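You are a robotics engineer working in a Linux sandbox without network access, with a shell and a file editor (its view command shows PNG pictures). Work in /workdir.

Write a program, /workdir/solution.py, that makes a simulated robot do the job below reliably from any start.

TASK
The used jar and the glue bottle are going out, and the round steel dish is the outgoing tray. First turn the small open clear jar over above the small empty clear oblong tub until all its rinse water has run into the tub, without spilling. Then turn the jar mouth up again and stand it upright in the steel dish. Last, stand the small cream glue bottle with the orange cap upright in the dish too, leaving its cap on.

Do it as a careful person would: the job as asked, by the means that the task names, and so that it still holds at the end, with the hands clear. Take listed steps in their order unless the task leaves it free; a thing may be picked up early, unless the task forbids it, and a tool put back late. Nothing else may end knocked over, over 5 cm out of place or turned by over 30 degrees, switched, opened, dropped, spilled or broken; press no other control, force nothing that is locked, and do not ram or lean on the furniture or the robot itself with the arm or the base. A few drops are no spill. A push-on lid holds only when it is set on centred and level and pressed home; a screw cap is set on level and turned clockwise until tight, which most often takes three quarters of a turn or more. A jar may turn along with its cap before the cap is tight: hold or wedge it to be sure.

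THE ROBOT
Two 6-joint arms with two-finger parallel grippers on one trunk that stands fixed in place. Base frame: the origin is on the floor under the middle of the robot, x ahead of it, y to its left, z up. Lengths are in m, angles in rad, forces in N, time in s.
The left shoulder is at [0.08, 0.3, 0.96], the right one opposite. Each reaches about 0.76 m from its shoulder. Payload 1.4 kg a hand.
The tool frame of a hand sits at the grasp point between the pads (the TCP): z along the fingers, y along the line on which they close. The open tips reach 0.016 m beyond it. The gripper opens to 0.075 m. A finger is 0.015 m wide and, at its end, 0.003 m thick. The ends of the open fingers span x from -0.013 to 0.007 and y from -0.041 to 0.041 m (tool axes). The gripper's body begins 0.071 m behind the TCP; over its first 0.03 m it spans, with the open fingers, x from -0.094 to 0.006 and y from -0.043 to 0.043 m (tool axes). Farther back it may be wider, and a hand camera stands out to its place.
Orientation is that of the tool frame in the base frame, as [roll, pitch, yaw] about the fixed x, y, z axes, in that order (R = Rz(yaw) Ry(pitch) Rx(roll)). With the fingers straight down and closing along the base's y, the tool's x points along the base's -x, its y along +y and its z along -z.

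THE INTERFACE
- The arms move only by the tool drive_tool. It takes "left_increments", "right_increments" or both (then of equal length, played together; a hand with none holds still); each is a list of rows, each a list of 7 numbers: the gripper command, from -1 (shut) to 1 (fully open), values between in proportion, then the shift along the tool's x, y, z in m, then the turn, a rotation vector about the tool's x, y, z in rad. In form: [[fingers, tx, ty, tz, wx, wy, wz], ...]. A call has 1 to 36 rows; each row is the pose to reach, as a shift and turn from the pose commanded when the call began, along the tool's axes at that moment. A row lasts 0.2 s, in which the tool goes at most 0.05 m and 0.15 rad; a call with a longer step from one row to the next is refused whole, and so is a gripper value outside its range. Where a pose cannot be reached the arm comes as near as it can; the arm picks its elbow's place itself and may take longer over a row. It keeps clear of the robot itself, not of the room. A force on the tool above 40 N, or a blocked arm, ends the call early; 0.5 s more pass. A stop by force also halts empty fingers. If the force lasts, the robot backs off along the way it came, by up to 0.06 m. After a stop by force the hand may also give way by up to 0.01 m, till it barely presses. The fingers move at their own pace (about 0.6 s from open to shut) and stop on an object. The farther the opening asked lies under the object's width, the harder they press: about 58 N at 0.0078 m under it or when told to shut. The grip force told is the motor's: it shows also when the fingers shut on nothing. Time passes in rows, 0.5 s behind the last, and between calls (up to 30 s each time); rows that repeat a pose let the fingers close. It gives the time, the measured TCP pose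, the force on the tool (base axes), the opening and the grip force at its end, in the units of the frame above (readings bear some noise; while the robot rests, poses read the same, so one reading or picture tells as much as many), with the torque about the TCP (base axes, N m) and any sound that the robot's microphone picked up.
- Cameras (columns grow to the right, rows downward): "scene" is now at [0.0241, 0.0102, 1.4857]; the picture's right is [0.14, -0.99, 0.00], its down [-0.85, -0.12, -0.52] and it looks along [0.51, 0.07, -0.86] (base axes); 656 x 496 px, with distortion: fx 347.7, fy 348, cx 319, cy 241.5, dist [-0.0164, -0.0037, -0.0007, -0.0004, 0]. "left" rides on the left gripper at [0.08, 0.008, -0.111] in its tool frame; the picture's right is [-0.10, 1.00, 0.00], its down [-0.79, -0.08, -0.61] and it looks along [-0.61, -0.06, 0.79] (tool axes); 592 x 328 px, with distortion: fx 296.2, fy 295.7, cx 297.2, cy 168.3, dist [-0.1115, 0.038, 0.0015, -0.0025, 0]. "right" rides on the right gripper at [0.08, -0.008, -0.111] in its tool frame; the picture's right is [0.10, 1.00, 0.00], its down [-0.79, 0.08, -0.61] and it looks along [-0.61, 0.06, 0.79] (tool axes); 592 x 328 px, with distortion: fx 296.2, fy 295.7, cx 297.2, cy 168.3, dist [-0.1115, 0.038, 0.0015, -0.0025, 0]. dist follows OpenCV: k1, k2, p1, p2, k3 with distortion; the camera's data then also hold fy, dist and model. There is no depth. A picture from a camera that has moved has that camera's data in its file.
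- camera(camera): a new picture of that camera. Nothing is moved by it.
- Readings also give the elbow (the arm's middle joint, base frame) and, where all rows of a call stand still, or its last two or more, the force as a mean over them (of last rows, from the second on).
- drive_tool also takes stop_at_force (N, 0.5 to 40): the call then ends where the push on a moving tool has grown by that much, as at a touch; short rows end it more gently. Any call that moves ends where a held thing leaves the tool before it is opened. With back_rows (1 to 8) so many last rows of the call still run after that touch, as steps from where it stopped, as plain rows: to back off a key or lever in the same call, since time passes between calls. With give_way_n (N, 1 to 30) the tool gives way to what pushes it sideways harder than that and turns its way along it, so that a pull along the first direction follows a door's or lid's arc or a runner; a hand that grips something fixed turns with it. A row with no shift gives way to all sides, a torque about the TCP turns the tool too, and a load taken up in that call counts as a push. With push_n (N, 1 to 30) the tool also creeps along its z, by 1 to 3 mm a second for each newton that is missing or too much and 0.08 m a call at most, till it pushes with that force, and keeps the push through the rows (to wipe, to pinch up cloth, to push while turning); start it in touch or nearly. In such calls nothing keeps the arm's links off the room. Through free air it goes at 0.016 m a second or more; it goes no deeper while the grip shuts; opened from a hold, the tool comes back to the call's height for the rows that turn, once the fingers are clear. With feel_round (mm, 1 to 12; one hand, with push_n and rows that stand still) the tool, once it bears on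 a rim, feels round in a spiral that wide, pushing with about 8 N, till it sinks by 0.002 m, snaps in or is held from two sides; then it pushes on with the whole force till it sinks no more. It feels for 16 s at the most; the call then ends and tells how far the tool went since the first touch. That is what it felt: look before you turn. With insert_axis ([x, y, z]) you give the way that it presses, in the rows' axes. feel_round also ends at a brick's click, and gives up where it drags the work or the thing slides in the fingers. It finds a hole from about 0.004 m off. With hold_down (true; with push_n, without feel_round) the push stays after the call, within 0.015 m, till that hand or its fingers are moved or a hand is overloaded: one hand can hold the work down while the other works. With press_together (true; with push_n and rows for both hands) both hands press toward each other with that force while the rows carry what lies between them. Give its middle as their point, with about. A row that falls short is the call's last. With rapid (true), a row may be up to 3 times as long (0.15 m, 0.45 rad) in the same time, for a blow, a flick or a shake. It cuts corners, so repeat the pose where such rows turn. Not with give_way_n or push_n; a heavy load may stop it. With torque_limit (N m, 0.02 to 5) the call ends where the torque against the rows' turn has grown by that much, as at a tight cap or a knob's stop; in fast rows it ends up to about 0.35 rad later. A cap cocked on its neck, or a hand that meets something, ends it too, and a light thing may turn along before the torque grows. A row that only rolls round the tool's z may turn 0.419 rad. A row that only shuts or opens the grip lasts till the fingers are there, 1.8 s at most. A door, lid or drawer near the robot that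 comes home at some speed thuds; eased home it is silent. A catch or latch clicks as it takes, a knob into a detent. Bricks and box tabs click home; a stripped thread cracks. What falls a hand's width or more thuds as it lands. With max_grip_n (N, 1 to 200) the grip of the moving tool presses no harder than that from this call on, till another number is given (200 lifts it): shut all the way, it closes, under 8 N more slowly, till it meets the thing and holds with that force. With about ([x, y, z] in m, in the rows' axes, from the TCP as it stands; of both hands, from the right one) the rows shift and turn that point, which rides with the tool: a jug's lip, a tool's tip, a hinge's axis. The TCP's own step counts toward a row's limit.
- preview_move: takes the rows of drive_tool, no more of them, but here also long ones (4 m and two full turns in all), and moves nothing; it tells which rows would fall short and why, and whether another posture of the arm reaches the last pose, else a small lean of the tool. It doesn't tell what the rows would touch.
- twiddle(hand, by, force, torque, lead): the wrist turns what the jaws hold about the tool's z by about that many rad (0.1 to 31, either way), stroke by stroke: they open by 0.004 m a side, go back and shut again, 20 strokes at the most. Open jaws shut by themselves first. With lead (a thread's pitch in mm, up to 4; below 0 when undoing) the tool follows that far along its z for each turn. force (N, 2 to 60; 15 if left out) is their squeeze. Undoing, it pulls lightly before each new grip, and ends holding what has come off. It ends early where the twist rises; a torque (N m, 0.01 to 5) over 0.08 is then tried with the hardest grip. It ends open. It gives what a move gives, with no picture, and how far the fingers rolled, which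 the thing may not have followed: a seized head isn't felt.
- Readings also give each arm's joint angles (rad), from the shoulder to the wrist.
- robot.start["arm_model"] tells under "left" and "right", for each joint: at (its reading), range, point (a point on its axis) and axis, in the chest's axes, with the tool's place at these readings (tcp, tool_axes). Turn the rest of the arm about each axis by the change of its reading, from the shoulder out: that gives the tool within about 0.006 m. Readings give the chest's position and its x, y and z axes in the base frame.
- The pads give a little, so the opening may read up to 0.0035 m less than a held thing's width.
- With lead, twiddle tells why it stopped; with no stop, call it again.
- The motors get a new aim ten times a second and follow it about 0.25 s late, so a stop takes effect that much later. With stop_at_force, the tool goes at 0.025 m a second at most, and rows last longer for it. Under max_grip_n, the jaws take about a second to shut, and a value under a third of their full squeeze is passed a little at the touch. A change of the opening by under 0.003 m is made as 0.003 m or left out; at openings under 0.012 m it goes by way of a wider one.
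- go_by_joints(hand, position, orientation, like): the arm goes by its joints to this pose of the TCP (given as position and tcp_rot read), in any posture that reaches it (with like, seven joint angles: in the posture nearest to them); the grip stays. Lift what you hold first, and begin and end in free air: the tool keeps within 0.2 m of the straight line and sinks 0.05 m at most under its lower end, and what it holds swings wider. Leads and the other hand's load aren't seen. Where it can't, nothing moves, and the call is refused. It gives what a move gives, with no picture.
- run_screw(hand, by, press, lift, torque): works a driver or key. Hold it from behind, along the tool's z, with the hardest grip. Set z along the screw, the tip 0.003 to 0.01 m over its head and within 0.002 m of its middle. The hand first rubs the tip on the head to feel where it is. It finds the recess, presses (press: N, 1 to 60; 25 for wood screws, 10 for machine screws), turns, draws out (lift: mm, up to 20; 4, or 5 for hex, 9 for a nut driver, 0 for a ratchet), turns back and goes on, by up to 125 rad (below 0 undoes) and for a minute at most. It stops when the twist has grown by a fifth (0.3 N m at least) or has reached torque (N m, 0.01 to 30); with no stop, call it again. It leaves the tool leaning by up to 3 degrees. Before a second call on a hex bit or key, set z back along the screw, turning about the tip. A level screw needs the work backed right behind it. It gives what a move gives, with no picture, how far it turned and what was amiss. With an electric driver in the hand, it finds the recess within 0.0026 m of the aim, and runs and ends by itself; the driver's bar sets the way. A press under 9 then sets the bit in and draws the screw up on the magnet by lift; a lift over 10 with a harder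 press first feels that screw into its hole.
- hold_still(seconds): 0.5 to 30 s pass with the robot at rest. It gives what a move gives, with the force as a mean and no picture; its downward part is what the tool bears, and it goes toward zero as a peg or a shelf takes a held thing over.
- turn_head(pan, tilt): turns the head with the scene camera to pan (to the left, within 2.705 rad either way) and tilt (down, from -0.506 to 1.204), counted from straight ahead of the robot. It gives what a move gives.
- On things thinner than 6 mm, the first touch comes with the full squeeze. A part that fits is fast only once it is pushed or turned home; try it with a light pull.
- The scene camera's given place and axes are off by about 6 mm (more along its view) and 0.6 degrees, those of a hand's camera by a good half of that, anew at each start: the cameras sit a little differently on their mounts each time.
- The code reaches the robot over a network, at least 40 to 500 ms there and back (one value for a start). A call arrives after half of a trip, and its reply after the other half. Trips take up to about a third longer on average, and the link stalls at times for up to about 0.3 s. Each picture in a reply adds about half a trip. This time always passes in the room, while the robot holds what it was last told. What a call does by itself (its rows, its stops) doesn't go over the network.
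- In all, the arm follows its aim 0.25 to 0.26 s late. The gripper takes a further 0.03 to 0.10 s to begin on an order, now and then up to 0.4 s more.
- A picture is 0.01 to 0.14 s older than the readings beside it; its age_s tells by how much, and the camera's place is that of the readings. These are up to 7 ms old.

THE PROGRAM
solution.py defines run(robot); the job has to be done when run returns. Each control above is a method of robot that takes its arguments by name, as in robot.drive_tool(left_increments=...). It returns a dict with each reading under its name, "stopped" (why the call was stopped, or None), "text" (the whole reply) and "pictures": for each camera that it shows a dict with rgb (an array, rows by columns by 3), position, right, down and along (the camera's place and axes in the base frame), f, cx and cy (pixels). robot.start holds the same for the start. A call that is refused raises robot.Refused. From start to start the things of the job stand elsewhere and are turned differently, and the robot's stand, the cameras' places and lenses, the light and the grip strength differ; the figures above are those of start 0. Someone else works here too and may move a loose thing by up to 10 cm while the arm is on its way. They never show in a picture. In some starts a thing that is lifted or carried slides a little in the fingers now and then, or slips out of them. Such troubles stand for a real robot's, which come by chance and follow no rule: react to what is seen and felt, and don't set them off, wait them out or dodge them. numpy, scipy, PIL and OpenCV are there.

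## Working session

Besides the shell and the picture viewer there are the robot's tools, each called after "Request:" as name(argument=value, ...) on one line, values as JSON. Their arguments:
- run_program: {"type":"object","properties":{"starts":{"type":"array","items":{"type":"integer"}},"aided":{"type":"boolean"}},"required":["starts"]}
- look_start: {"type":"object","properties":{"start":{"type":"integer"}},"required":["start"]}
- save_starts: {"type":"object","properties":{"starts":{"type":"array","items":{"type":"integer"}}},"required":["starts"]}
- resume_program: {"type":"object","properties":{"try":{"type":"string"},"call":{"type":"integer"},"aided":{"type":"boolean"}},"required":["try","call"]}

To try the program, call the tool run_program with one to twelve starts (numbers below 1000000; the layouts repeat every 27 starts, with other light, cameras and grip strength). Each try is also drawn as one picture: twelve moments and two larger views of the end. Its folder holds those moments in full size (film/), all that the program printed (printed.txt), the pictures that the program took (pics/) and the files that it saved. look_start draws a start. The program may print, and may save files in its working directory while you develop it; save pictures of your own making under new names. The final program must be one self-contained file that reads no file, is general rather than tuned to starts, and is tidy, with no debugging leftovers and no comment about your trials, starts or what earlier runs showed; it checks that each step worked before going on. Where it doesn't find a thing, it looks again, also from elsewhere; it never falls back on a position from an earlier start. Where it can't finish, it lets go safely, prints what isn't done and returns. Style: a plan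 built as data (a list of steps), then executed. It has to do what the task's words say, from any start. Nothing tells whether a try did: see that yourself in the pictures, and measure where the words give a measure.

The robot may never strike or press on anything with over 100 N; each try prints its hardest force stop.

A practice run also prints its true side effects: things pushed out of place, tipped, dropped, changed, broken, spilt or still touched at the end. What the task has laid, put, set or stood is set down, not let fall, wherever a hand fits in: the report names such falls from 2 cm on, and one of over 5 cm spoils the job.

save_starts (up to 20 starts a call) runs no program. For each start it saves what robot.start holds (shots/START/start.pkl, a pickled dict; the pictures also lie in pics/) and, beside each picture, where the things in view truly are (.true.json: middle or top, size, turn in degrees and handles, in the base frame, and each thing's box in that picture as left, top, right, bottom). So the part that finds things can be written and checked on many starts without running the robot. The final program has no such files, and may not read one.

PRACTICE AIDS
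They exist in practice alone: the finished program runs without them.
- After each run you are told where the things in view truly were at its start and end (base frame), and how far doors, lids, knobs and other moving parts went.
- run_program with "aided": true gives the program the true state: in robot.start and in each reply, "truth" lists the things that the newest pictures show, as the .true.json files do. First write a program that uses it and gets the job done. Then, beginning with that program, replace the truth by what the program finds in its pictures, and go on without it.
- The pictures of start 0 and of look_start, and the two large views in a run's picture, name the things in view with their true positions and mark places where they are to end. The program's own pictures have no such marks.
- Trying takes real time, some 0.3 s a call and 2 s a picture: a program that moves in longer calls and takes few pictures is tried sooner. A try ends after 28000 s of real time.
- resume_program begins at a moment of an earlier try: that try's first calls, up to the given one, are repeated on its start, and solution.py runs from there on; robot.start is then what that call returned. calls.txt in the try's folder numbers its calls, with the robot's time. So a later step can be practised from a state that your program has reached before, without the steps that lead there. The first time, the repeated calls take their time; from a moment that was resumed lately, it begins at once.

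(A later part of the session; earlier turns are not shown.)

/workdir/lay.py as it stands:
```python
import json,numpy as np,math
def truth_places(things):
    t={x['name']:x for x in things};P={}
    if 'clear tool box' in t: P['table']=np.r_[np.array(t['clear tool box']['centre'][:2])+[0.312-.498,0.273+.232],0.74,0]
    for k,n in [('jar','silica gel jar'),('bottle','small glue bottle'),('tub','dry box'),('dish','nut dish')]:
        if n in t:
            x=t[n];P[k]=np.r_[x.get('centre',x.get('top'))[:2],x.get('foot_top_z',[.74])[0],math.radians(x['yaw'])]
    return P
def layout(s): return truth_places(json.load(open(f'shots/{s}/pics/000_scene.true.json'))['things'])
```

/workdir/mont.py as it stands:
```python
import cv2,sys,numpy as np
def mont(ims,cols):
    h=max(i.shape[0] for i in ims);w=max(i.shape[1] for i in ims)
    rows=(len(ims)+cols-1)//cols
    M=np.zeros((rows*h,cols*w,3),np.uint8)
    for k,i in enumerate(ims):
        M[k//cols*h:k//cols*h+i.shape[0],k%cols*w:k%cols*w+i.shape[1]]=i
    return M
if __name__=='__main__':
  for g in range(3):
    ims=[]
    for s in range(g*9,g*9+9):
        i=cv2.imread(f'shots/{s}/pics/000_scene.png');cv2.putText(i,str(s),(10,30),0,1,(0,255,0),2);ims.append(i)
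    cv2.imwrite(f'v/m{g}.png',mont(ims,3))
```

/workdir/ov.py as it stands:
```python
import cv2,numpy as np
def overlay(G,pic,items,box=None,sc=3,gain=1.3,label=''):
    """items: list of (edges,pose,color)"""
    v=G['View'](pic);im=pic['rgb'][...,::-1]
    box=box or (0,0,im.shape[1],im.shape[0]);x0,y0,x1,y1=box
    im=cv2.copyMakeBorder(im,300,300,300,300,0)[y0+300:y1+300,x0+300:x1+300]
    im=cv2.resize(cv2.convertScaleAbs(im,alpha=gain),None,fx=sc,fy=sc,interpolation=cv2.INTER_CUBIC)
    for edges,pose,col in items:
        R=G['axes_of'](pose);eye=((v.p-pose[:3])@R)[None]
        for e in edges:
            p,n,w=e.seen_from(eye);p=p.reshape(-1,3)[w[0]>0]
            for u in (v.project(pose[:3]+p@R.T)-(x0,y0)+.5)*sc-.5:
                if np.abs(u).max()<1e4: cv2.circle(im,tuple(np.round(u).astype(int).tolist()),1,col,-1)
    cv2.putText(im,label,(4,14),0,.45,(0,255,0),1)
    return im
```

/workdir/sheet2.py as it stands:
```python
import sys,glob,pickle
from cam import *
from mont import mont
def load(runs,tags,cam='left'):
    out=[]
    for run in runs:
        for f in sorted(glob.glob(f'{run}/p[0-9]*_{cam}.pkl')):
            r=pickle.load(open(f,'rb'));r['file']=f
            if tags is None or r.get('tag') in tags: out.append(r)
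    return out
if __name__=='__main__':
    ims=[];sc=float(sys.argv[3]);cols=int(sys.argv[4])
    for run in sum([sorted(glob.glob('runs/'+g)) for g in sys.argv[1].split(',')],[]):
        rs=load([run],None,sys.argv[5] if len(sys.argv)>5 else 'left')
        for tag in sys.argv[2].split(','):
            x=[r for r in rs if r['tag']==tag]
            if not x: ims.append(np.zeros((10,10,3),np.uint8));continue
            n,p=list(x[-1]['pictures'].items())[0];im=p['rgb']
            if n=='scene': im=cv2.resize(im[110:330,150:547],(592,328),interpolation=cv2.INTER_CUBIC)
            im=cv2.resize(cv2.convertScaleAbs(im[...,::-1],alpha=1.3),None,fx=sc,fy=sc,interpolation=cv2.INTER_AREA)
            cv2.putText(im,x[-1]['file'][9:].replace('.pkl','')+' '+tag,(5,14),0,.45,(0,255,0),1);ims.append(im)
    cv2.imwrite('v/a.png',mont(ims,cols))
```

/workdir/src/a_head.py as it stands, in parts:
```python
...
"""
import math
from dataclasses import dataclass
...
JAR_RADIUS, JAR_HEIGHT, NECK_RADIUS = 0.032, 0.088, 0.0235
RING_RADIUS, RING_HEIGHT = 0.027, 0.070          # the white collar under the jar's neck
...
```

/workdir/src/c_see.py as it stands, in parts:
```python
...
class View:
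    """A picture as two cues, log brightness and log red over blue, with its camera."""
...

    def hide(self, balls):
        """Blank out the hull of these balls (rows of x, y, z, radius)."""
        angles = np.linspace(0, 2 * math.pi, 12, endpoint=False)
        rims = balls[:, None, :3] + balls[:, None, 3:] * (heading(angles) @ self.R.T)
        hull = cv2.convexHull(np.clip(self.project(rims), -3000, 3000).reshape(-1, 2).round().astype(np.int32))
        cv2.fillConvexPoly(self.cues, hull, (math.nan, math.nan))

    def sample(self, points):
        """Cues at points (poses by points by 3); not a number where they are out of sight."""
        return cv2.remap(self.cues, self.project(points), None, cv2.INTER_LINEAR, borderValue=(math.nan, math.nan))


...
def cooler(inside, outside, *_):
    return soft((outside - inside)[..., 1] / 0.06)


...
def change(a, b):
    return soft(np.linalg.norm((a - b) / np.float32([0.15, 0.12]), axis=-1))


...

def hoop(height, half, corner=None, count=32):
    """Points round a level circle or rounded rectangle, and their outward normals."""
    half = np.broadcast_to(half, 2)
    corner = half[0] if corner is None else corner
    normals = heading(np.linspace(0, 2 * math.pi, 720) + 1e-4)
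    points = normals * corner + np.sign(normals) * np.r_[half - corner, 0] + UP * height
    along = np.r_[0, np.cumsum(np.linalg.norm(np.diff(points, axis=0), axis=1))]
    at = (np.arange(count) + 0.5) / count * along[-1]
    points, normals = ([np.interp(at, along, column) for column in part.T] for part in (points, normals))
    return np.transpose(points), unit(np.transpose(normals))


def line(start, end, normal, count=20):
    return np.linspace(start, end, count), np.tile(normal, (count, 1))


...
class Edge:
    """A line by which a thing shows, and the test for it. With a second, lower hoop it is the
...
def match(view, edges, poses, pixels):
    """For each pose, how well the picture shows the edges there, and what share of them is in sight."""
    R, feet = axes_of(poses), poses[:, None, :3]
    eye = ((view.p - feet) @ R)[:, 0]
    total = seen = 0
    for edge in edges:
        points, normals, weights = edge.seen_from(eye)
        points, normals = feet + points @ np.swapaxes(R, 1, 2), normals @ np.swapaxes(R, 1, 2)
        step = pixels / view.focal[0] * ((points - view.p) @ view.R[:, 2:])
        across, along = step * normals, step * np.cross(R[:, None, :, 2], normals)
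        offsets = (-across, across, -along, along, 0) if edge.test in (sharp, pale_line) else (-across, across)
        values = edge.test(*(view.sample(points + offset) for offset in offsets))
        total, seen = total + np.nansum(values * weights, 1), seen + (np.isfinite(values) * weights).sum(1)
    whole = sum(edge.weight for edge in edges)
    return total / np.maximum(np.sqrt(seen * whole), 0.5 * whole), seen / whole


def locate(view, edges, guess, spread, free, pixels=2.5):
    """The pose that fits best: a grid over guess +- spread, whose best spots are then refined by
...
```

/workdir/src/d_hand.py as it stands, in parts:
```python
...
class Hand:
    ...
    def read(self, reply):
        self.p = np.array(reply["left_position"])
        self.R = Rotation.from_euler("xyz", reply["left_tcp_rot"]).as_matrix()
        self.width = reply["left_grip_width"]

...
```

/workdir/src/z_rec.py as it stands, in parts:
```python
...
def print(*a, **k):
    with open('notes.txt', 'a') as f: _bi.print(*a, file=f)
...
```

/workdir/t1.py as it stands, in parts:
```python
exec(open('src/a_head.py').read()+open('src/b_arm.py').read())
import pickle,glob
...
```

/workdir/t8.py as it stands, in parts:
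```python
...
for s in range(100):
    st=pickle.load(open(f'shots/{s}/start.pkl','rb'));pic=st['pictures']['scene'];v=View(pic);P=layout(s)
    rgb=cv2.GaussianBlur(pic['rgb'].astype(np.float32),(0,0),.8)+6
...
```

```bash
cd /workdir && cp src/c_see.py src/c_see_old.py && python3 - <<'E'
s=open('src/c_see.py').read()
s=s.replace('''    def hide(self, balls):''','''    def within(self, p, R):
        """The same view with its camera given in the axes R at p."""
        other = copy.copy(self)
        other.p, other.R = R.T @ (self.p - p), R.T @ self.R
        return other

    def balance(self, corner):
        """Count the cues from the colour of the table top that begins at this corner."""
        x, y = np.meshgrid(np.linspace(0.02, 0.4, 20), np.linspace(-0.36, -0.02, 20))
        self.cues -= np.nanmedian(self.sample(corner[:3] + np.dstack([x, y, 0 * x])), (0, 1))

    def hide(self, balls):''')
s=s.replace('''def hoop(''','''def cool_line(inside, outside, before, after, middle):
    return np.minimum(cooler(middle, inside), cooler(middle, outside))


def coloured(colour, tolerance):
    """A test for the rim of a patch with this brightness and warmth, counted from the table's."""
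    def likeness(cues):
        return 1 / (1 + (((cues - np.float32(colour)) / np.float32(tolerance)) ** 2).sum(-1))
    return lambda inside, outside: likeness(inside) - likeness(outside)


def hoop(''',1)
s=s.replace("(sharp, pale_line)","(sharp, pale_line, cool_line)")
open('src/c_see.py','w').write(s)
s=open('src/a_head.py').read().replace("import math","import copy\nimport math")
open('src/a_head.py','w').write(s)
E
cat > t11.py <<'E'
exec(''.join(open(f'src/{f}.py').read() for f in ['a_head','b_arm','c_see']))
import pickle,sys,sheet2,glob
from ov import overlay
from mont import mont
np.set_printoptions(precision=1,suppress=True,linewidth=220)
OUT=[((0.007,0.0395,0.013),(0.006,0.045,-0.007),1),((0.006,0.045,-0.007),(0.006,0.0575,-0.047),1),((-0.008,0.0375,0.0135),(-0.027,0.0375,-0.009),-1),((-0.027,0.0375,-0.009),(-0.039,0.0375,-0.03),-1)]
E=[Edge(darker,line(np.multiply(a,(1,s,1)),np.multiply(b,(1,s,1)),(0,s*o,0),10)) for a,b,o in OUT for s in (-1,1)]
def cal(pic,read):
    R=Rotation.from_euler('xyz',read['left_tcp_rot']).as_matrix()
    v=View(pic).within(np.array(read['left_position']),R)
    pose,sc=locate(v,E,np.zeros(6),(.008,.008,.008,0,0,0),(.002,.002,.002,0,0,0),3)
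    return v,pose,sc
if __name__=='__main__':
    rs=sheet2.load(sorted(glob.glob('runs/0[01][019]_*')),['jar 0.1','bottle 0.1'])
    ims=[];A=[]
    for r in rs:
        v,pose,sc=cal(r['pictures']['left'],r['read']);print(r['file'],r['tag'],pose[:3]*1000,(pose[:3]@v.R)*1000,round(sc,2));A.append(pose[:3])
        pic=dict(r['pictures']['left']);pic.update(position=v.p,right=v.R[:,0],down=v.R[:,1],along=v.R[:,2])
        ims.append(overlay(globals(),pic,[(E,pose,(0,255,0))],(80,100,540,300),1.2))
    print(np.mean(A,0)*1000,np.std(A,0)*1000)
    cv2.imwrite('v/a.png',mont(ims[:12],3))
E
python3 t11.py
```

```text
runs/009_start1/p003_left.pkl jar 0.1 [ 5.7  3.5 -6.7] [ 2.9 -0.7 -9. ] 0.6
runs/009_start1/p024_left.pkl bottle 0.1 [1.  0.1 4. ] [ 0.  -3.3  2.5] 0.23
runs/009_start2/p003_left.pkl jar 0.1 [ 0.6  0.2 -1.6] [ 0.2  0.5 -1.7] 0.46
runs/009_start2/p011_left.pkl jar 0.1 [1.8 1.7 1.3] [ 1.5 -2.4 -0.1] 0.45
runs/009_start2/p019_left.pkl jar 0.1 [ 0.7  0.9 -1.6] [ 0.9  0.4 -1.7] 0.48
runs/009_start2/p040_left.pkl bottle 0.1 [ 1.6 -0.4 -0.2] [-0.5 -1.1 -1.1] 0.64
runs/010_start10/p003_left.pkl jar 0.1 [-0.1 -0.3 -2.8] [-0.3  1.8 -2.2] 0.41
runs/010_start11/p003_left.pkl jar 0.1 [-1.9 -4.7  2.4] [-4.4  0.4  3.3] 0.62
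runs/010_start11/p024_left.pkl bottle 0.1 [-8.7 -1.7 15.1] [-0.8 -2.3 17.4] 0.4
runs/010_start12/p003_left.pkl jar 0.1 [-3.8  1.4  2.7] [1.7 1.2 4.3] 0.52
runs/010_start12/p024_left.pkl bottle 0.1 [-10.5   1.8 -14.3] [ 2.8 16.9 -5. ] 0.15
runs/010_start2/p003_left.pkl jar 0.1 [ 0.6  0.5 -1.2] [ 0.5  0.2 -1.4] 0.45
runs/010_start2/p024_left.pkl bottle 0.1 [ 2.6 -0.8 -0.5] [-1.  -1.7 -2. ] 0.62
runs/010_start3/p003_left.pkl jar 0.1 [ 0.5 -2.   2.5] [-2.1 -1.8  1.8] 0.43
runs/010_start3/p024_left.pkl bottle 0.1 [ 1.1 -2.9  4. ] [-3.  -3.1  2.6] 0.6
runs/010_start5/p003_left.pkl jar 0.1 [-2.3 -2.3 -2.1] [-2.1  3.2 -0.1] 0.31
runs/010_start5/p024_left.pkl bottle 0.1 [ 1.3 -2.7 -6.8] [-2.8  3.4 -6. ] 0.59
runs/010_start6/p003_left.pkl jar 0.1 [-3.   3.  -1.7] [3.3 3.1 0.3] 0.42
runs/010_start6/p024_left.pkl bottle 0.1 [-1.2  2.  -9.4] [ 2.1  6.5 -6.8] 0.44
runs/010_start7/p003_left.pkl jar 0.1 [ 1.9  1.4 -7.8] [ 1.2  3.2 -7.4] 0.62
runs/010_start7/p024_left.pkl bottle 0.1 [-6.1 -4.2  9.4] [-3.6 -0.6 11.4] 0.35
runs/010_start8/p003_left.pkl jar 0.1 [-5.5 -1.9  6.1] [-1.3  0.8  8.3] 0.51
runs/010_start8/p024_left.pkl bottle 0.1 [-3.2 -2.9  0.7] [-2.6  2.3  2.6] 0.46
runs/010_start9/p003_left.pkl jar 0.1 [-2.7  3.6  5.8] [ 3.9 -1.7  6. ] 0.57
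runs/010_start9/p011_left.pkl jar 0.1 [-2.4  3.8  6.4] [ 4.  -2.4  6.3] 0.58
runs/011_start10/p003_left.pkl jar 0.1 [-1.9  0.2  3.4] [ 0.4 -0.7  3.8] 0.3
runs/011_start11/p003_left.pkl jar 0.1 [-2.4 -5.2  5.9] [-5.  -1.3  6.4] 0.43
runs/011_start2/p003_left.pkl jar 0.1 [ 0.7  0.5 -0. ] [ 0.4 -0.6 -0.5] 0.33
runs/011_start9/p003_left.pkl jar 0.1 [-3.2  3.4  8.5] [ 3.7 -3.   8.5] 0.35
[-1.3 -0.1  0.7] [3.4 2.5 6. ]
```

View /workdir/v/a.png

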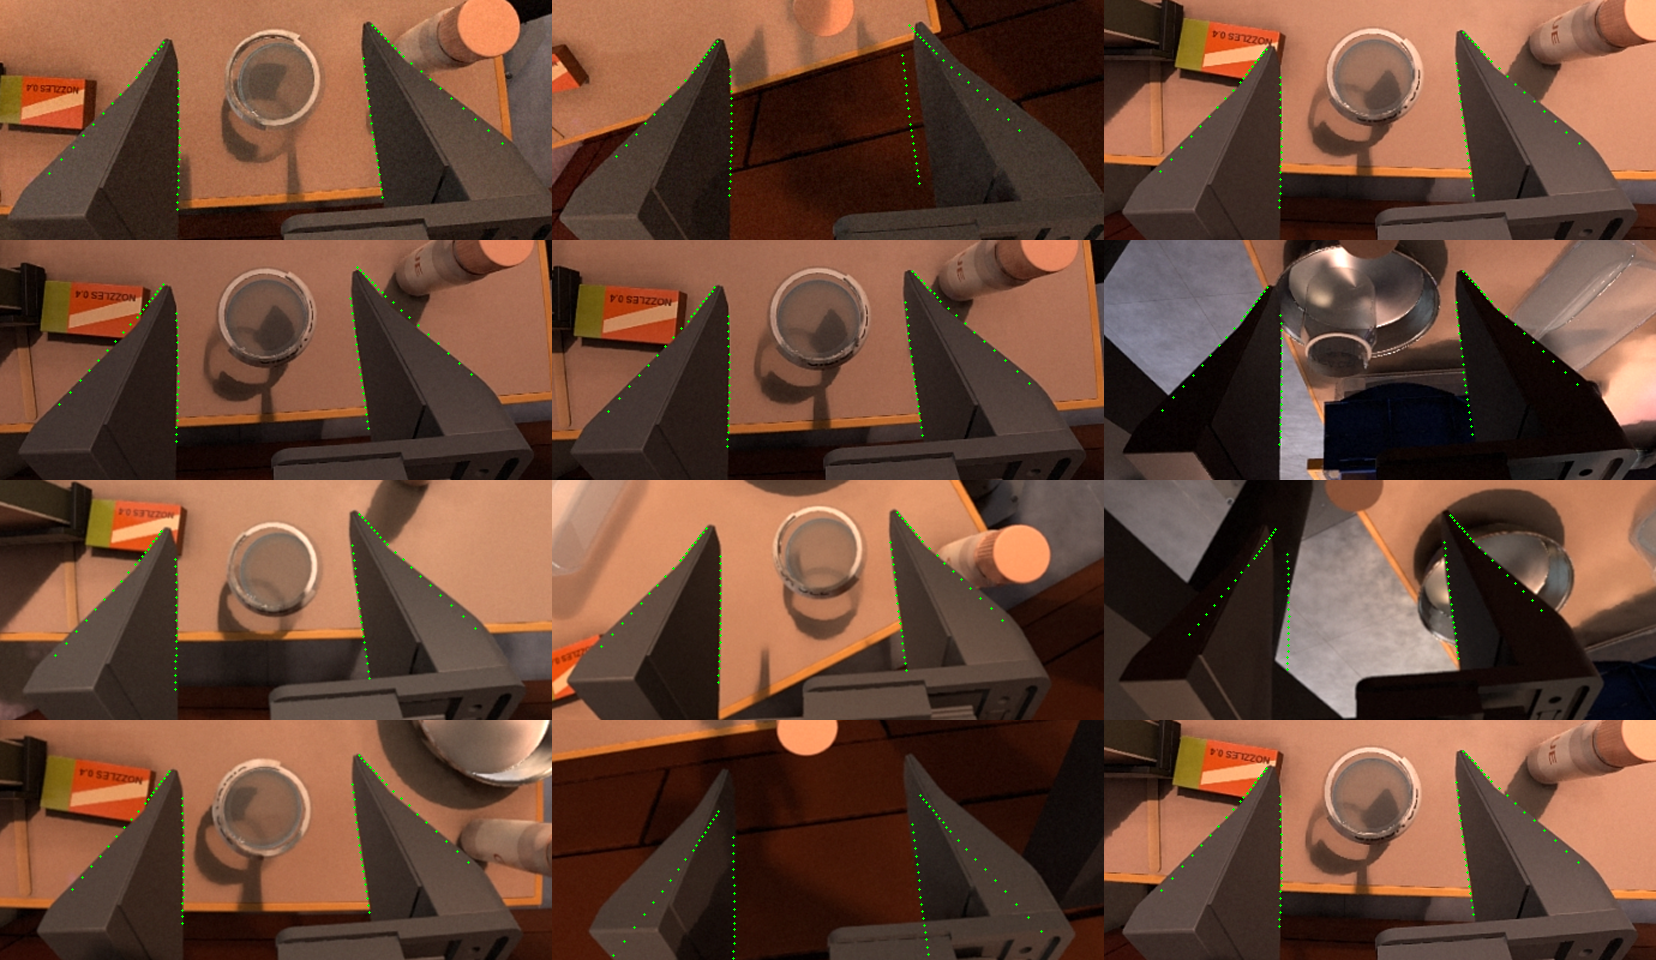

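```bash
cd /workdir && python3 - <<'E'
import cv2
from mont import mont
ims=[cv2.resize(cv2.convertScaleAbs(cv2.imread(f'shots/{s}/pics/000_left.png'),alpha=1.4),None,fx=.55,fy=.55,interpolation=cv2.INTER_AREA) for s in range(0,60,5)]
cv2.imwrite('v/a.png',mont(ims,4))
E
```

```text
(no output)
```

View /workdir/v/a.png

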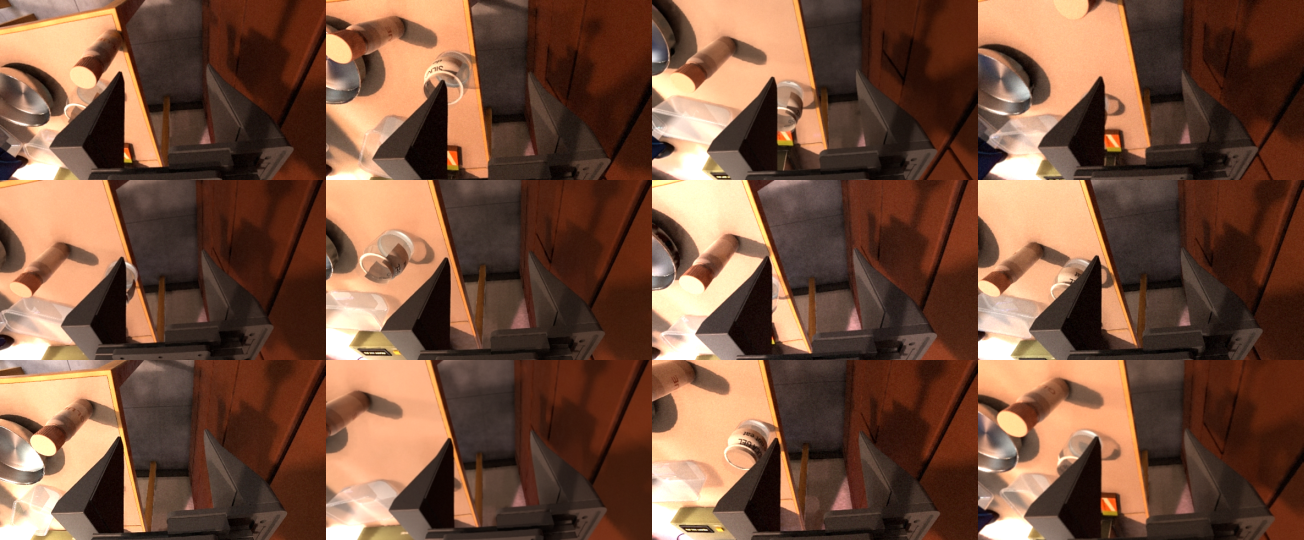

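```bash
cd /workdir && export OMP_NUM_THREADS=1 OPENBLAS_NUM_THREADS=1 && cat > t12.py <<'E'
exec(''.join(open(f'src/{f}.py').read() for f in ['a_head','b_arm','c_see']))
import pickle,sys,sheet2,glob
from scipy.optimize import minimize
np.set_printoptions(precision=1,suppress=True,linewidth=220)
def tv(pic,read):
    R=Rotation.from_euler('xyz',read['left_tcp_rot']).as_matrix()
    return View(pic).within(np.array(read['left_position']),R)
V=[];keys=[]
for s in range(60):
    st=pickle.load(open(f'shots/{s}/start.pkl','rb'));V.append(tv(st['pictures']['left'],st));keys.append(s)
for r in sheet2.load(sorted(glob.glob('runs/0[01][019]_*')),['jar 0.1']):
    V.append(tv(r['pictures']['left'],r['read']));keys.append(int(r['file'].split('start')[1].split('/')[0]))
def edge(a,b): return change(a,b)
def model(x):
    x=x/1000
    o=[(0.007,x[0],0.011),(0.006,x[1],-0.007),(0.006,x[2],-0.028),(0.006,x[3],-0.047)]
    i=[(x[4],0.0375,0.0135),(x[5],0.0375,-0.009),(x[6],0.0375,-0.03)]
    return [Edge(edge,line(np.multiply(a,(1,s,1)),np.multiply(b,(1,s,1)),(0,s*sg,0),8)) for P,sg in ((o,1),(i,-1)) for a,b in zip(P,P[1:]) for s in (-1,1)]
x=np.array([40,45,51.5,57.5,-8,-27,-39.])
for it in range(3):
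    E=model(x)
    res=[locate(v,E,np.zeros(6),(.008,.008,.008,0,0,0),(.002,.002,.002,0,0,0),3) for v in V]
    P=np.array([r[0] for r in res]);S=np.array([r[1] for r in res])
    C=(P[:,:3]@V[0].R)*1000
    print('mean',C[:60].mean(0),'sd',C[:60].std(0),'score',np.percentile(S,[0,10,50,100])*100)
    print('  hover - start',np.array([C[k]-C[keys[k]] for k in range(60,len(V))]).T)
    P[:,:3]-=P[:60,:3].mean(0)
    f=lambda x:-np.mean([match(v,model(x),p[None],1.5)[0][0] for v,p in zip(V[::2],P[::2])])
    x=minimize(f,x,method='Powell',options=dict(xtol=.05,ftol=1e-3,maxfev=250)).x;print(np.round(x,2).tolist())
E
python3 t12.py
```

```text
mean [ 0.3 -0.7 -0. ] sd [1.9 2.  3.8] score [63.1 67.2 73.8 77.7]
  hover - start [[ 0.1  0.4  1.7  0.8 -0.2 -0.   0.2  0.6  0.3  0.3  0.7  0.6  0.4 -0.2  0.1  0.2 -0.2  0.8  0.2]
 [ 0.9  0.6 -0.4  0.9  0.8  1.3  1.   0.6  1.2  1.5  0.7  1.2  1.5  1.9  1.5  0.3  0.6 -0.1  1.9]
 [ 0.7 -0.2  0.2  0.2 -0.3  0.3 -0.   0.2  0.2  1.3 -1.1  0.   0.1  0.3  0.8  1.2  1.   1.1  0.7]]
[40.44, 44.33, 52.44, 60.44, -8.3, -23.94, -37.88]
mean [ 0.3 -0.1  0.2] sd [1.9 2.  3.9] score [71.5 75.8 81.4 84.8]
  hover - start [[ 0.3  0.4  1.6  0.9 -0.1  0.1  0.4  0.7  0.6  0.4  0.6  0.8  0.6  0.   0.3  0.2 -0.1  0.7  0.4]
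 [ 1.3  0.7  0.2  1.1  1.2  1.2  1.2  1.   1.   0.6  0.1  0.8  1.1  1.1  0.8  0.2  0.8  0.2  0.9]
 [-0.1  0.5 -0.   0.6 -1.  -0.5 -0.6  0.  -0.7  1.8  0.1 -0.1  0.5  1.2  1.3  0.5  0.4  0.8  1.3]]
[40.38, 44.3, 52.43, 60.46, -8.42, -23.97, -37.49]
mean [ 0.3 -0.1  0.1] sd [1.9 2.  3.9] score [71.4 75.7 81.4 84.8]
  hover - start [[ 0.3  0.4  1.6  0.9 -0.1  0.1  0.4  0.7  0.6  0.4  0.6  0.8  0.6 -0.   0.3  0.2 -0.1  0.7  0.4]
 [ 1.3  0.7  0.2  1.1  1.2  1.2  1.2  1.   1.   0.6  0.2  0.9  1.2  1.   0.9  0.2  0.7  0.1  0.9]
 [-0.1  0.6  0.   0.6 -1.  -0.4 -0.5  0.  -0.7  1.6  0.  -0.4  0.3  1.3  1.1  0.5  0.6  0.8  1.3]]
[40.4, 44.32, 52.43, 60.47, -8.41, -24.11, -37.5]
```

```bash
cd /workdir && python3 sheet2.py '010_start3,010_start5,010_start7,010_start8,010_start11' 'jar dish 0.1,jar dish 0.045,jar dish 0.012,jar left' 0.68 4
```

```text
(no output)
```

View /workdir/v/a.png

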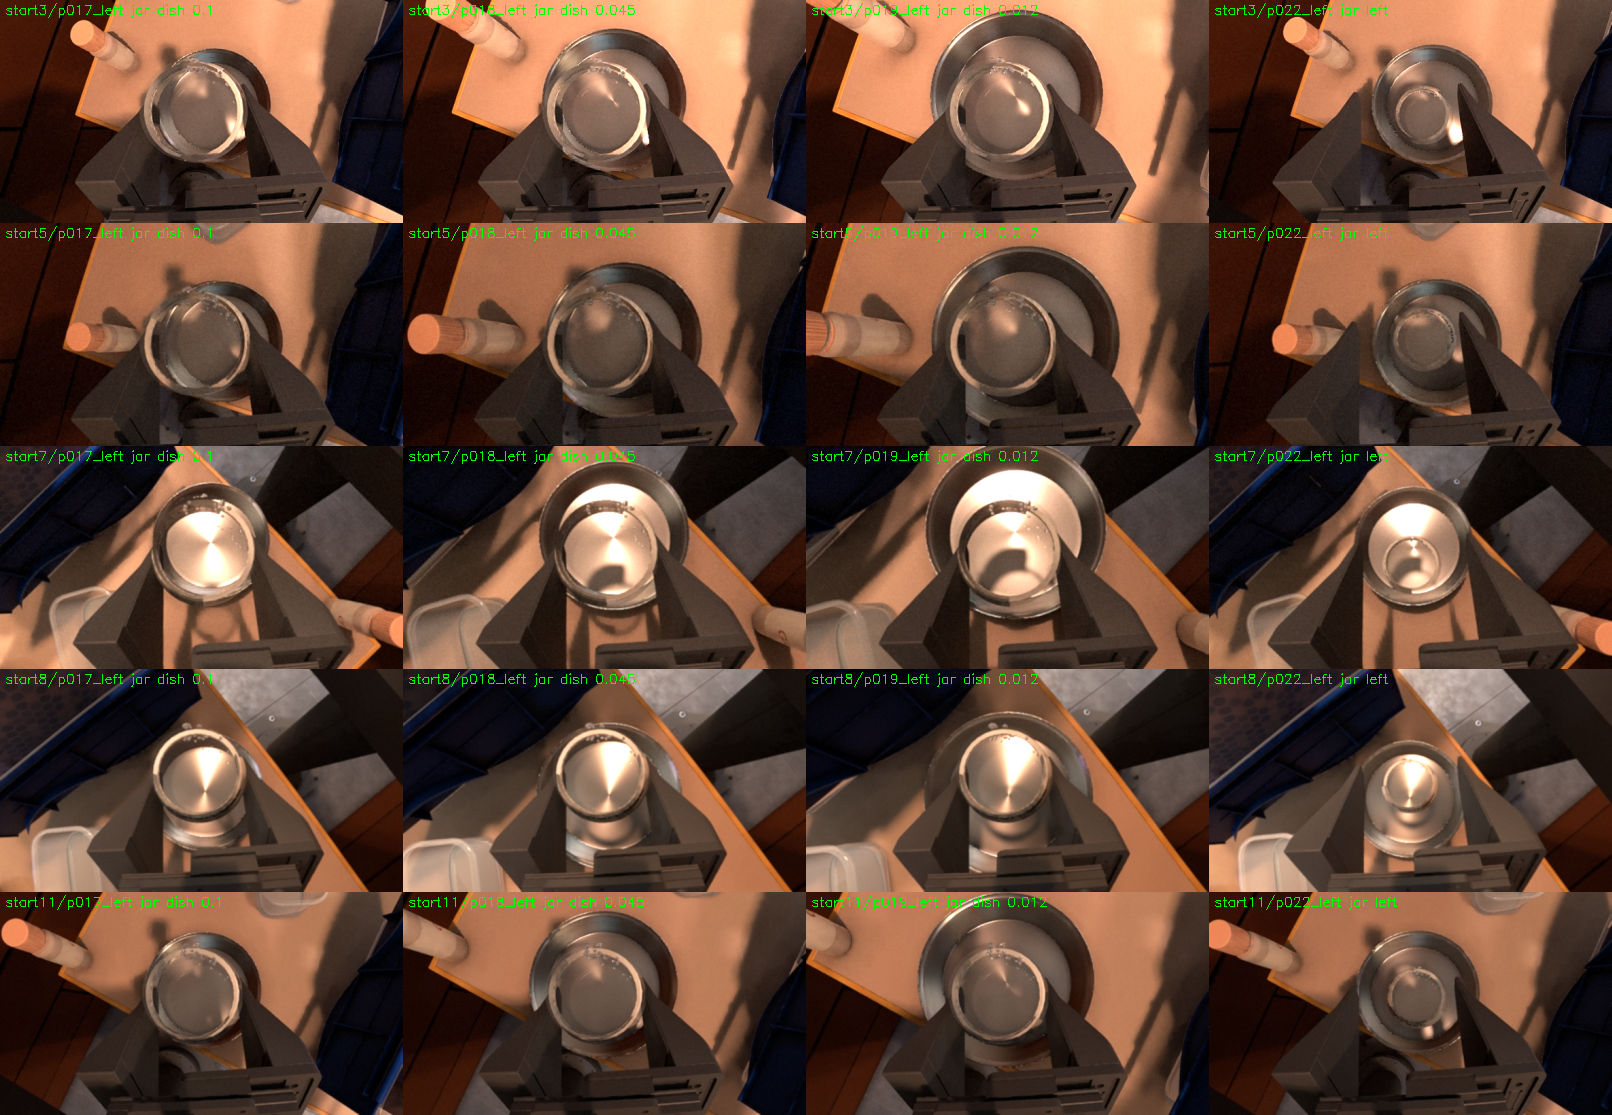

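```bash
cd /workdir && export OMP_NUM_THREADS=1 OPENBLAS_NUM_THREADS=1 && cat > t13.py <<'E'
exec(''.join(open(f'src/{f}.py').read() for f in ['a_head','b_arm','c_see']))
import pickle,sys,sheet2,glob
from ov import overlay
from mont import mont
from lay import *
np.set_printoptions(precision=1,suppress=True,linewidth=220)
RING=[Edge(sharp,hoop(0,NECK_RADIUS)),Edge(sharp,hoop(0,RING_RADIUS))]
rs=sheet2.load(sorted(glob.glob('runs/01[01]_*')),['jar 0.1','jar 0.04','jar 0','jar gripped'])
ims=[]
for r in rs:
    pic=r['pictures']['left'];v=View(pic);P=truth_places(r['truth'])
    if 'jar' not in P: continue
    g=np.r_[P['jar'][:2],.81,0,0,0]
    ring,sc=locate(v,RING,g,(.024,.024,.016,0,0,0),(.003,.003,.008,0,0,0),3)
    W=[Edge(cool_line,hoop(0,.0295))]
    w,s2=locate(v,W,ring-(0,0,.05,0,0,0),(.008,.008,.024,0,0,0),(.002,.002,.006,0,0,0),3)
    print(r['file'][5:22],r['tag'].ljust(12),(ring-g)[:3]*1000,round(sc,2),'dist',round((v.p[2]-ring[2])*1000),'water',(w-ring)[:3]*1000,round(s2,2))
    if r['tag'] in('jar 0.1','jar 0'): ims.append(overlay(globals(),pic,[(RING,ring,(0,255,0)),(W,w,(255,255,0))],(200,50,410,260),1.3,label=r['file'][5:17]))
cv2.imwrite('v/a.png',mont(ims[:24],6))
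E
python3 t13.py
```

```text
010_start10/p003_ jar 0.1      [-2.3  1.1 -3.7] 0.44 dist 217 water [ -1.5   1.3 -74.4] 0.12
010_start10/p004_ jar 0.04     [ 0.4 -1.2 -3.7] 0.48 dist 152 water [ -1.9   1.4 -66.4] 0.16
010_start10/p005_ jar 0        [ 1.6 -3.4 -3.6] 0.45 dist 116 water [ -2.1   1.5 -64.7] 0.17
010_start10/p006_ jar gripped  [ 1.9 -3.9 -3. ] 0.46 dist 115 water [ -2.3   1.4 -64.5] 0.18
010_start11/p003_ jar 0.1      [-0.2 -5.7 -4.2] 0.44 dist 220 water [  1.8  -3.3 -28.2] 0.15
010_start11/p004_ jar 0.04     [-0.9 -7.2 -5.5] 0.44 dist 155 water [  1.3   0.6 -65.2] 0.26
010_start11/p005_ jar 0        [ -0.6  -3.8 -41.9] 0.44 dist 153 water [  0.6  -2.5 -26.3] 0.33
010_start11/p006_ jar gripped  [-0.4 -6.3 -2.5] 0.45 dist 112 water [  0.6   0.1 -65.4] 0.31
010_start12/p003_ jar 0.1      [  7.4   2.  -20.1] 0.42 dist 235 water [  2.9  -1.1 -39.5] 0.31
010_start12/p004_ jar 0.04     [  0.7   3.9 -25.7] 0.47 dist 176 water [  2.   -1.2 -32.1] 0.48
010_start12/p005_ jar 0        [ -3.4   4.9 -31.1] 0.53 dist 138 water [  1.7  -0.9 -25.9] 0.44
010_start12/p006_ jar gripped  [-8.2  6.6  5.4] 0.55 dist 102 water [  5.4  -2.5 -62. ] 0.45
010_start2/p003_l jar 0.1      [ 1.6 -4.2  0.8] 0.45 dist 214 water [  1.4  -0.  -64. ] 0.21
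010_start2/p004_l jar 0.04     [-1.4 -3.   5.5] 0.48 dist 142 water [  2.1  -0.6 -64.9] 0.37
010_start2/p005_l jar 0        [-2.9 -2.7  5.5] 0.49 dist 107 water [  2.2  -0.4 -63.8] 0.49
010_start2/p006_l jar gripped  [-2.4 -2.3  5.8] 0.5 dist 106 water [  2.   -0.6 -64.1] 0.48
010_start3/p003_l jar 0.1      [3.8 2.2 3.7] 0.48 dist 209 water [  0.2  -2.5 -70.3] 0.16
010_start3/p004_l jar 0.04     [4.5 3.  3.4] 0.52 dist 145 water [ -0.2  -2.  -64.5] 0.3
010_start3/p005_l jar 0        [4.7 3.3 3.1] 0.47 dist 110 water [ -0.3  -2.1 -63.1] 0.37
010_start3/p006_l jar gripped  [5.3 2.4 4.4] 0.48 dist 108 water [ -0.7  -1.9 -64.2] 0.4
010_start5/p003_l jar 0.1      [ 2.   7.2 16.3] 0.45 dist 198 water [  8.6   1.9 -73.6] 0.27
010_start5/p004_l jar 0.04     [-3.6  7.   3.5] 0.49 dist 147 water [  6.5   0.5 -63.7] 0.41
010_start5/p005_l jar 0        [-7.3  6.7  3.9] 0.45 dist 108 water [  6.5   0.5 -62.8] 0.48
010_start5/p006_l jar gripped  [-6.9  5.9  6.3] 0.52 dist 105 water [  4.2  -0.  -63.5] 0.46
010_start6/p003_l jar 0.1      [-2.7  4.6 14.7] 0.47 dist 199 water [ -1.   -0.6 -78.7] 0.19
010_start6/p004_l jar 0.04     [-3.4  2.2  0.7] 0.47 dist 148 water [  0.6   0.7 -64.9] 0.43
010_start6/p005_l jar 0        [-3.1  1.8  1.5] 0.5 dist 110 water [  0.    0.6 -64.1] 0.48
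010_start6/p006_l jar gripped  [-3.7  1.9  1.4] 0.49 dist 109 water [  0.1   0.6 -64.2] 0.48
010_start7/p003_l jar 0.1      [-4.6  3.2  3.3] 0.45 dist 205 water [  2.5   1.6 -67.4] 0.19
010_start7/p004_l jar 0.04     [-6.6  1.3  2.2] 0.45 dist 148 water [  2.6   1.4 -63.8] 0.3
010_start7/p005_l jar 0        [-7.5  0.4  4.5] 0.43 dist 106 water [  2.2   1.2 -64.6] 0.39
010_start7/p006_l jar gripped  [-7.4  0.6  4.8] 0.44 dist 105 water [  2.2   1.3 -64.3] 0.38
010_start8/p003_l jar 0.1      [  1.5   0.5 -12.9] 0.45 dist 224 water [  1.4   2.4 -69.2] 0.13
010_start8/p004_l jar 0.04     [-0.2  1.5  0.8] 0.42 dist 151 water [  1.6  -0.3 -75.5] 0.24
010_start8/p005_l jar 0        [  0.8  -3.5 -10.5] 0.47 dist 120 water [  0.5   2.2 -63.7] 0.22
010_start8/p006_l jar gripped  [  0.9  -3.3 -10.8] 0.48 dist 120 water [  0.6   2.2 -63.5] 0.25
010_start9/p003_l jar 0.1      [-2.4 -1.1 -2.5] 0.45 dist 216 water [ -1.3  -1.  -62.5] 0.26
010_start9/p004_l jar 0.04     [ -3.8   1.8 -30.7] 0.46 dist 179 water [  0.9  -2.9 -35.7] 0.45
010_start9/p005_l jar 0        [-2.1  1.1 -1.3] 0.49 dist 113 water [ -0.7  -1.3 -63.6] 0.5
010_start9/p006_l jar gripped  [-2.9  1.2 -1.8] 0.5 dist 113 water [ -0.6  -1.6 -63. ] 0.51
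010_start9/p011_l jar 0.1      [-5.   0.1 12.9] 0.45 dist 193 water [  1.2  -3.2 -81.4] 0.29
010_start9/p012_l jar 0.04     [-2.8 -1.8 -2. ] 0.43 dist 153 water [ -0.7  -1.7 -64.8] 0.41
010_start9/p013_l jar 0        [-2.8 -0.5 -1.7] 0.5 dist 112 water [ -0.7  -1.4 -63.4] 0.5
010_start9/p014_l jar gripped  [-2.1 -0.8 -2.6] 0.52 dist 112 water [ -0.9  -0.9 -62. ] 0.5
011_start10/p003_ jar 0.1      [-0.5  1.6 -1.6] 0.49 dist 205 water [ -1.6   3.2 -70.6] 0.2
011_start10/p004_ jar 0.04     [ 1.2  0.1 -3.1] 0.48 dist 140 water [ -1.3   2.6 -64.8] 0.28
011_start10/p005_ jar 0        [ 2.5 -1.8 -1.2] 0.46 dist 99 water [ -1.8   2.4 -65.3] 0.33
011_start10/p006_ jar gripped  [ 2.6 -1.3 -1.4] 0.45 dist 99 water [ -1.9   2.2 -65.3] 0.31
011_start11/p003_ jar 0.1      [  2.1  -4.1 -10.2] 0.5 dist 210 water [  0.9   1.4 -58.8] 0.2
011_start11/p004_ jar 0.04     [ 2.  -5.  -6.1] 0.5 dist 145 water [  1.5   1.5 -64.4] 0.32
011_start11/p005_ jar 0        [ 1.1 -5.8 -5.8] 0.43 dist 103 water [  1.6   1.6 -63.2] 0.44
011_start11/p006_ jar gripped  [  0.5  -5.1 -43.6] 0.48 dist 141 water [  2.4   1.  -25.4] 0.38
011_start2/p003_l jar 0.1      [ 0.2 -4.1  5.5] 0.51 dist 199 water [  2.1  -0.4 -65.3] 0.26
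011_start2/p004_l jar 0.04     [-1.5 -3.4  5. ] 0.48 dist 133 water [  2.1   0.  -64.1] 0.35
011_start2/p005_l jar 0        [ -2.1  -5.1 -34.1] 0.49 dist 129 water [  1.2   1.9 -24.4] 0.42
011_start2/p006_l jar gripped  [ -2.3  -4.7 -34.1] 0.47 dist 130 water [  1.5   1.7 -24.3] 0.4
011_start9/p003_l jar 0.1      [-1.7 -3.  -3.5] 0.46 dist 204 water [ -0.1  -1.3 -64.1] 0.3
011_start9/p004_l jar 0.04     [-2.2 -1.6 -1.7] 0.45 dist 140 water [ -0.   -0.9 -64.6] 0.31
011_start9/p005_l jar 0        [-2.5 -0.4 -1.4] 0.4 dist 99 water [  0.1  -1.1 -64.4] 0.31
011_start9/p006_l jar gripped  [-2.7 -1.  -1.3] 0.37 dist 98 water [  0.4  -1.  -64.3] 0.26
```

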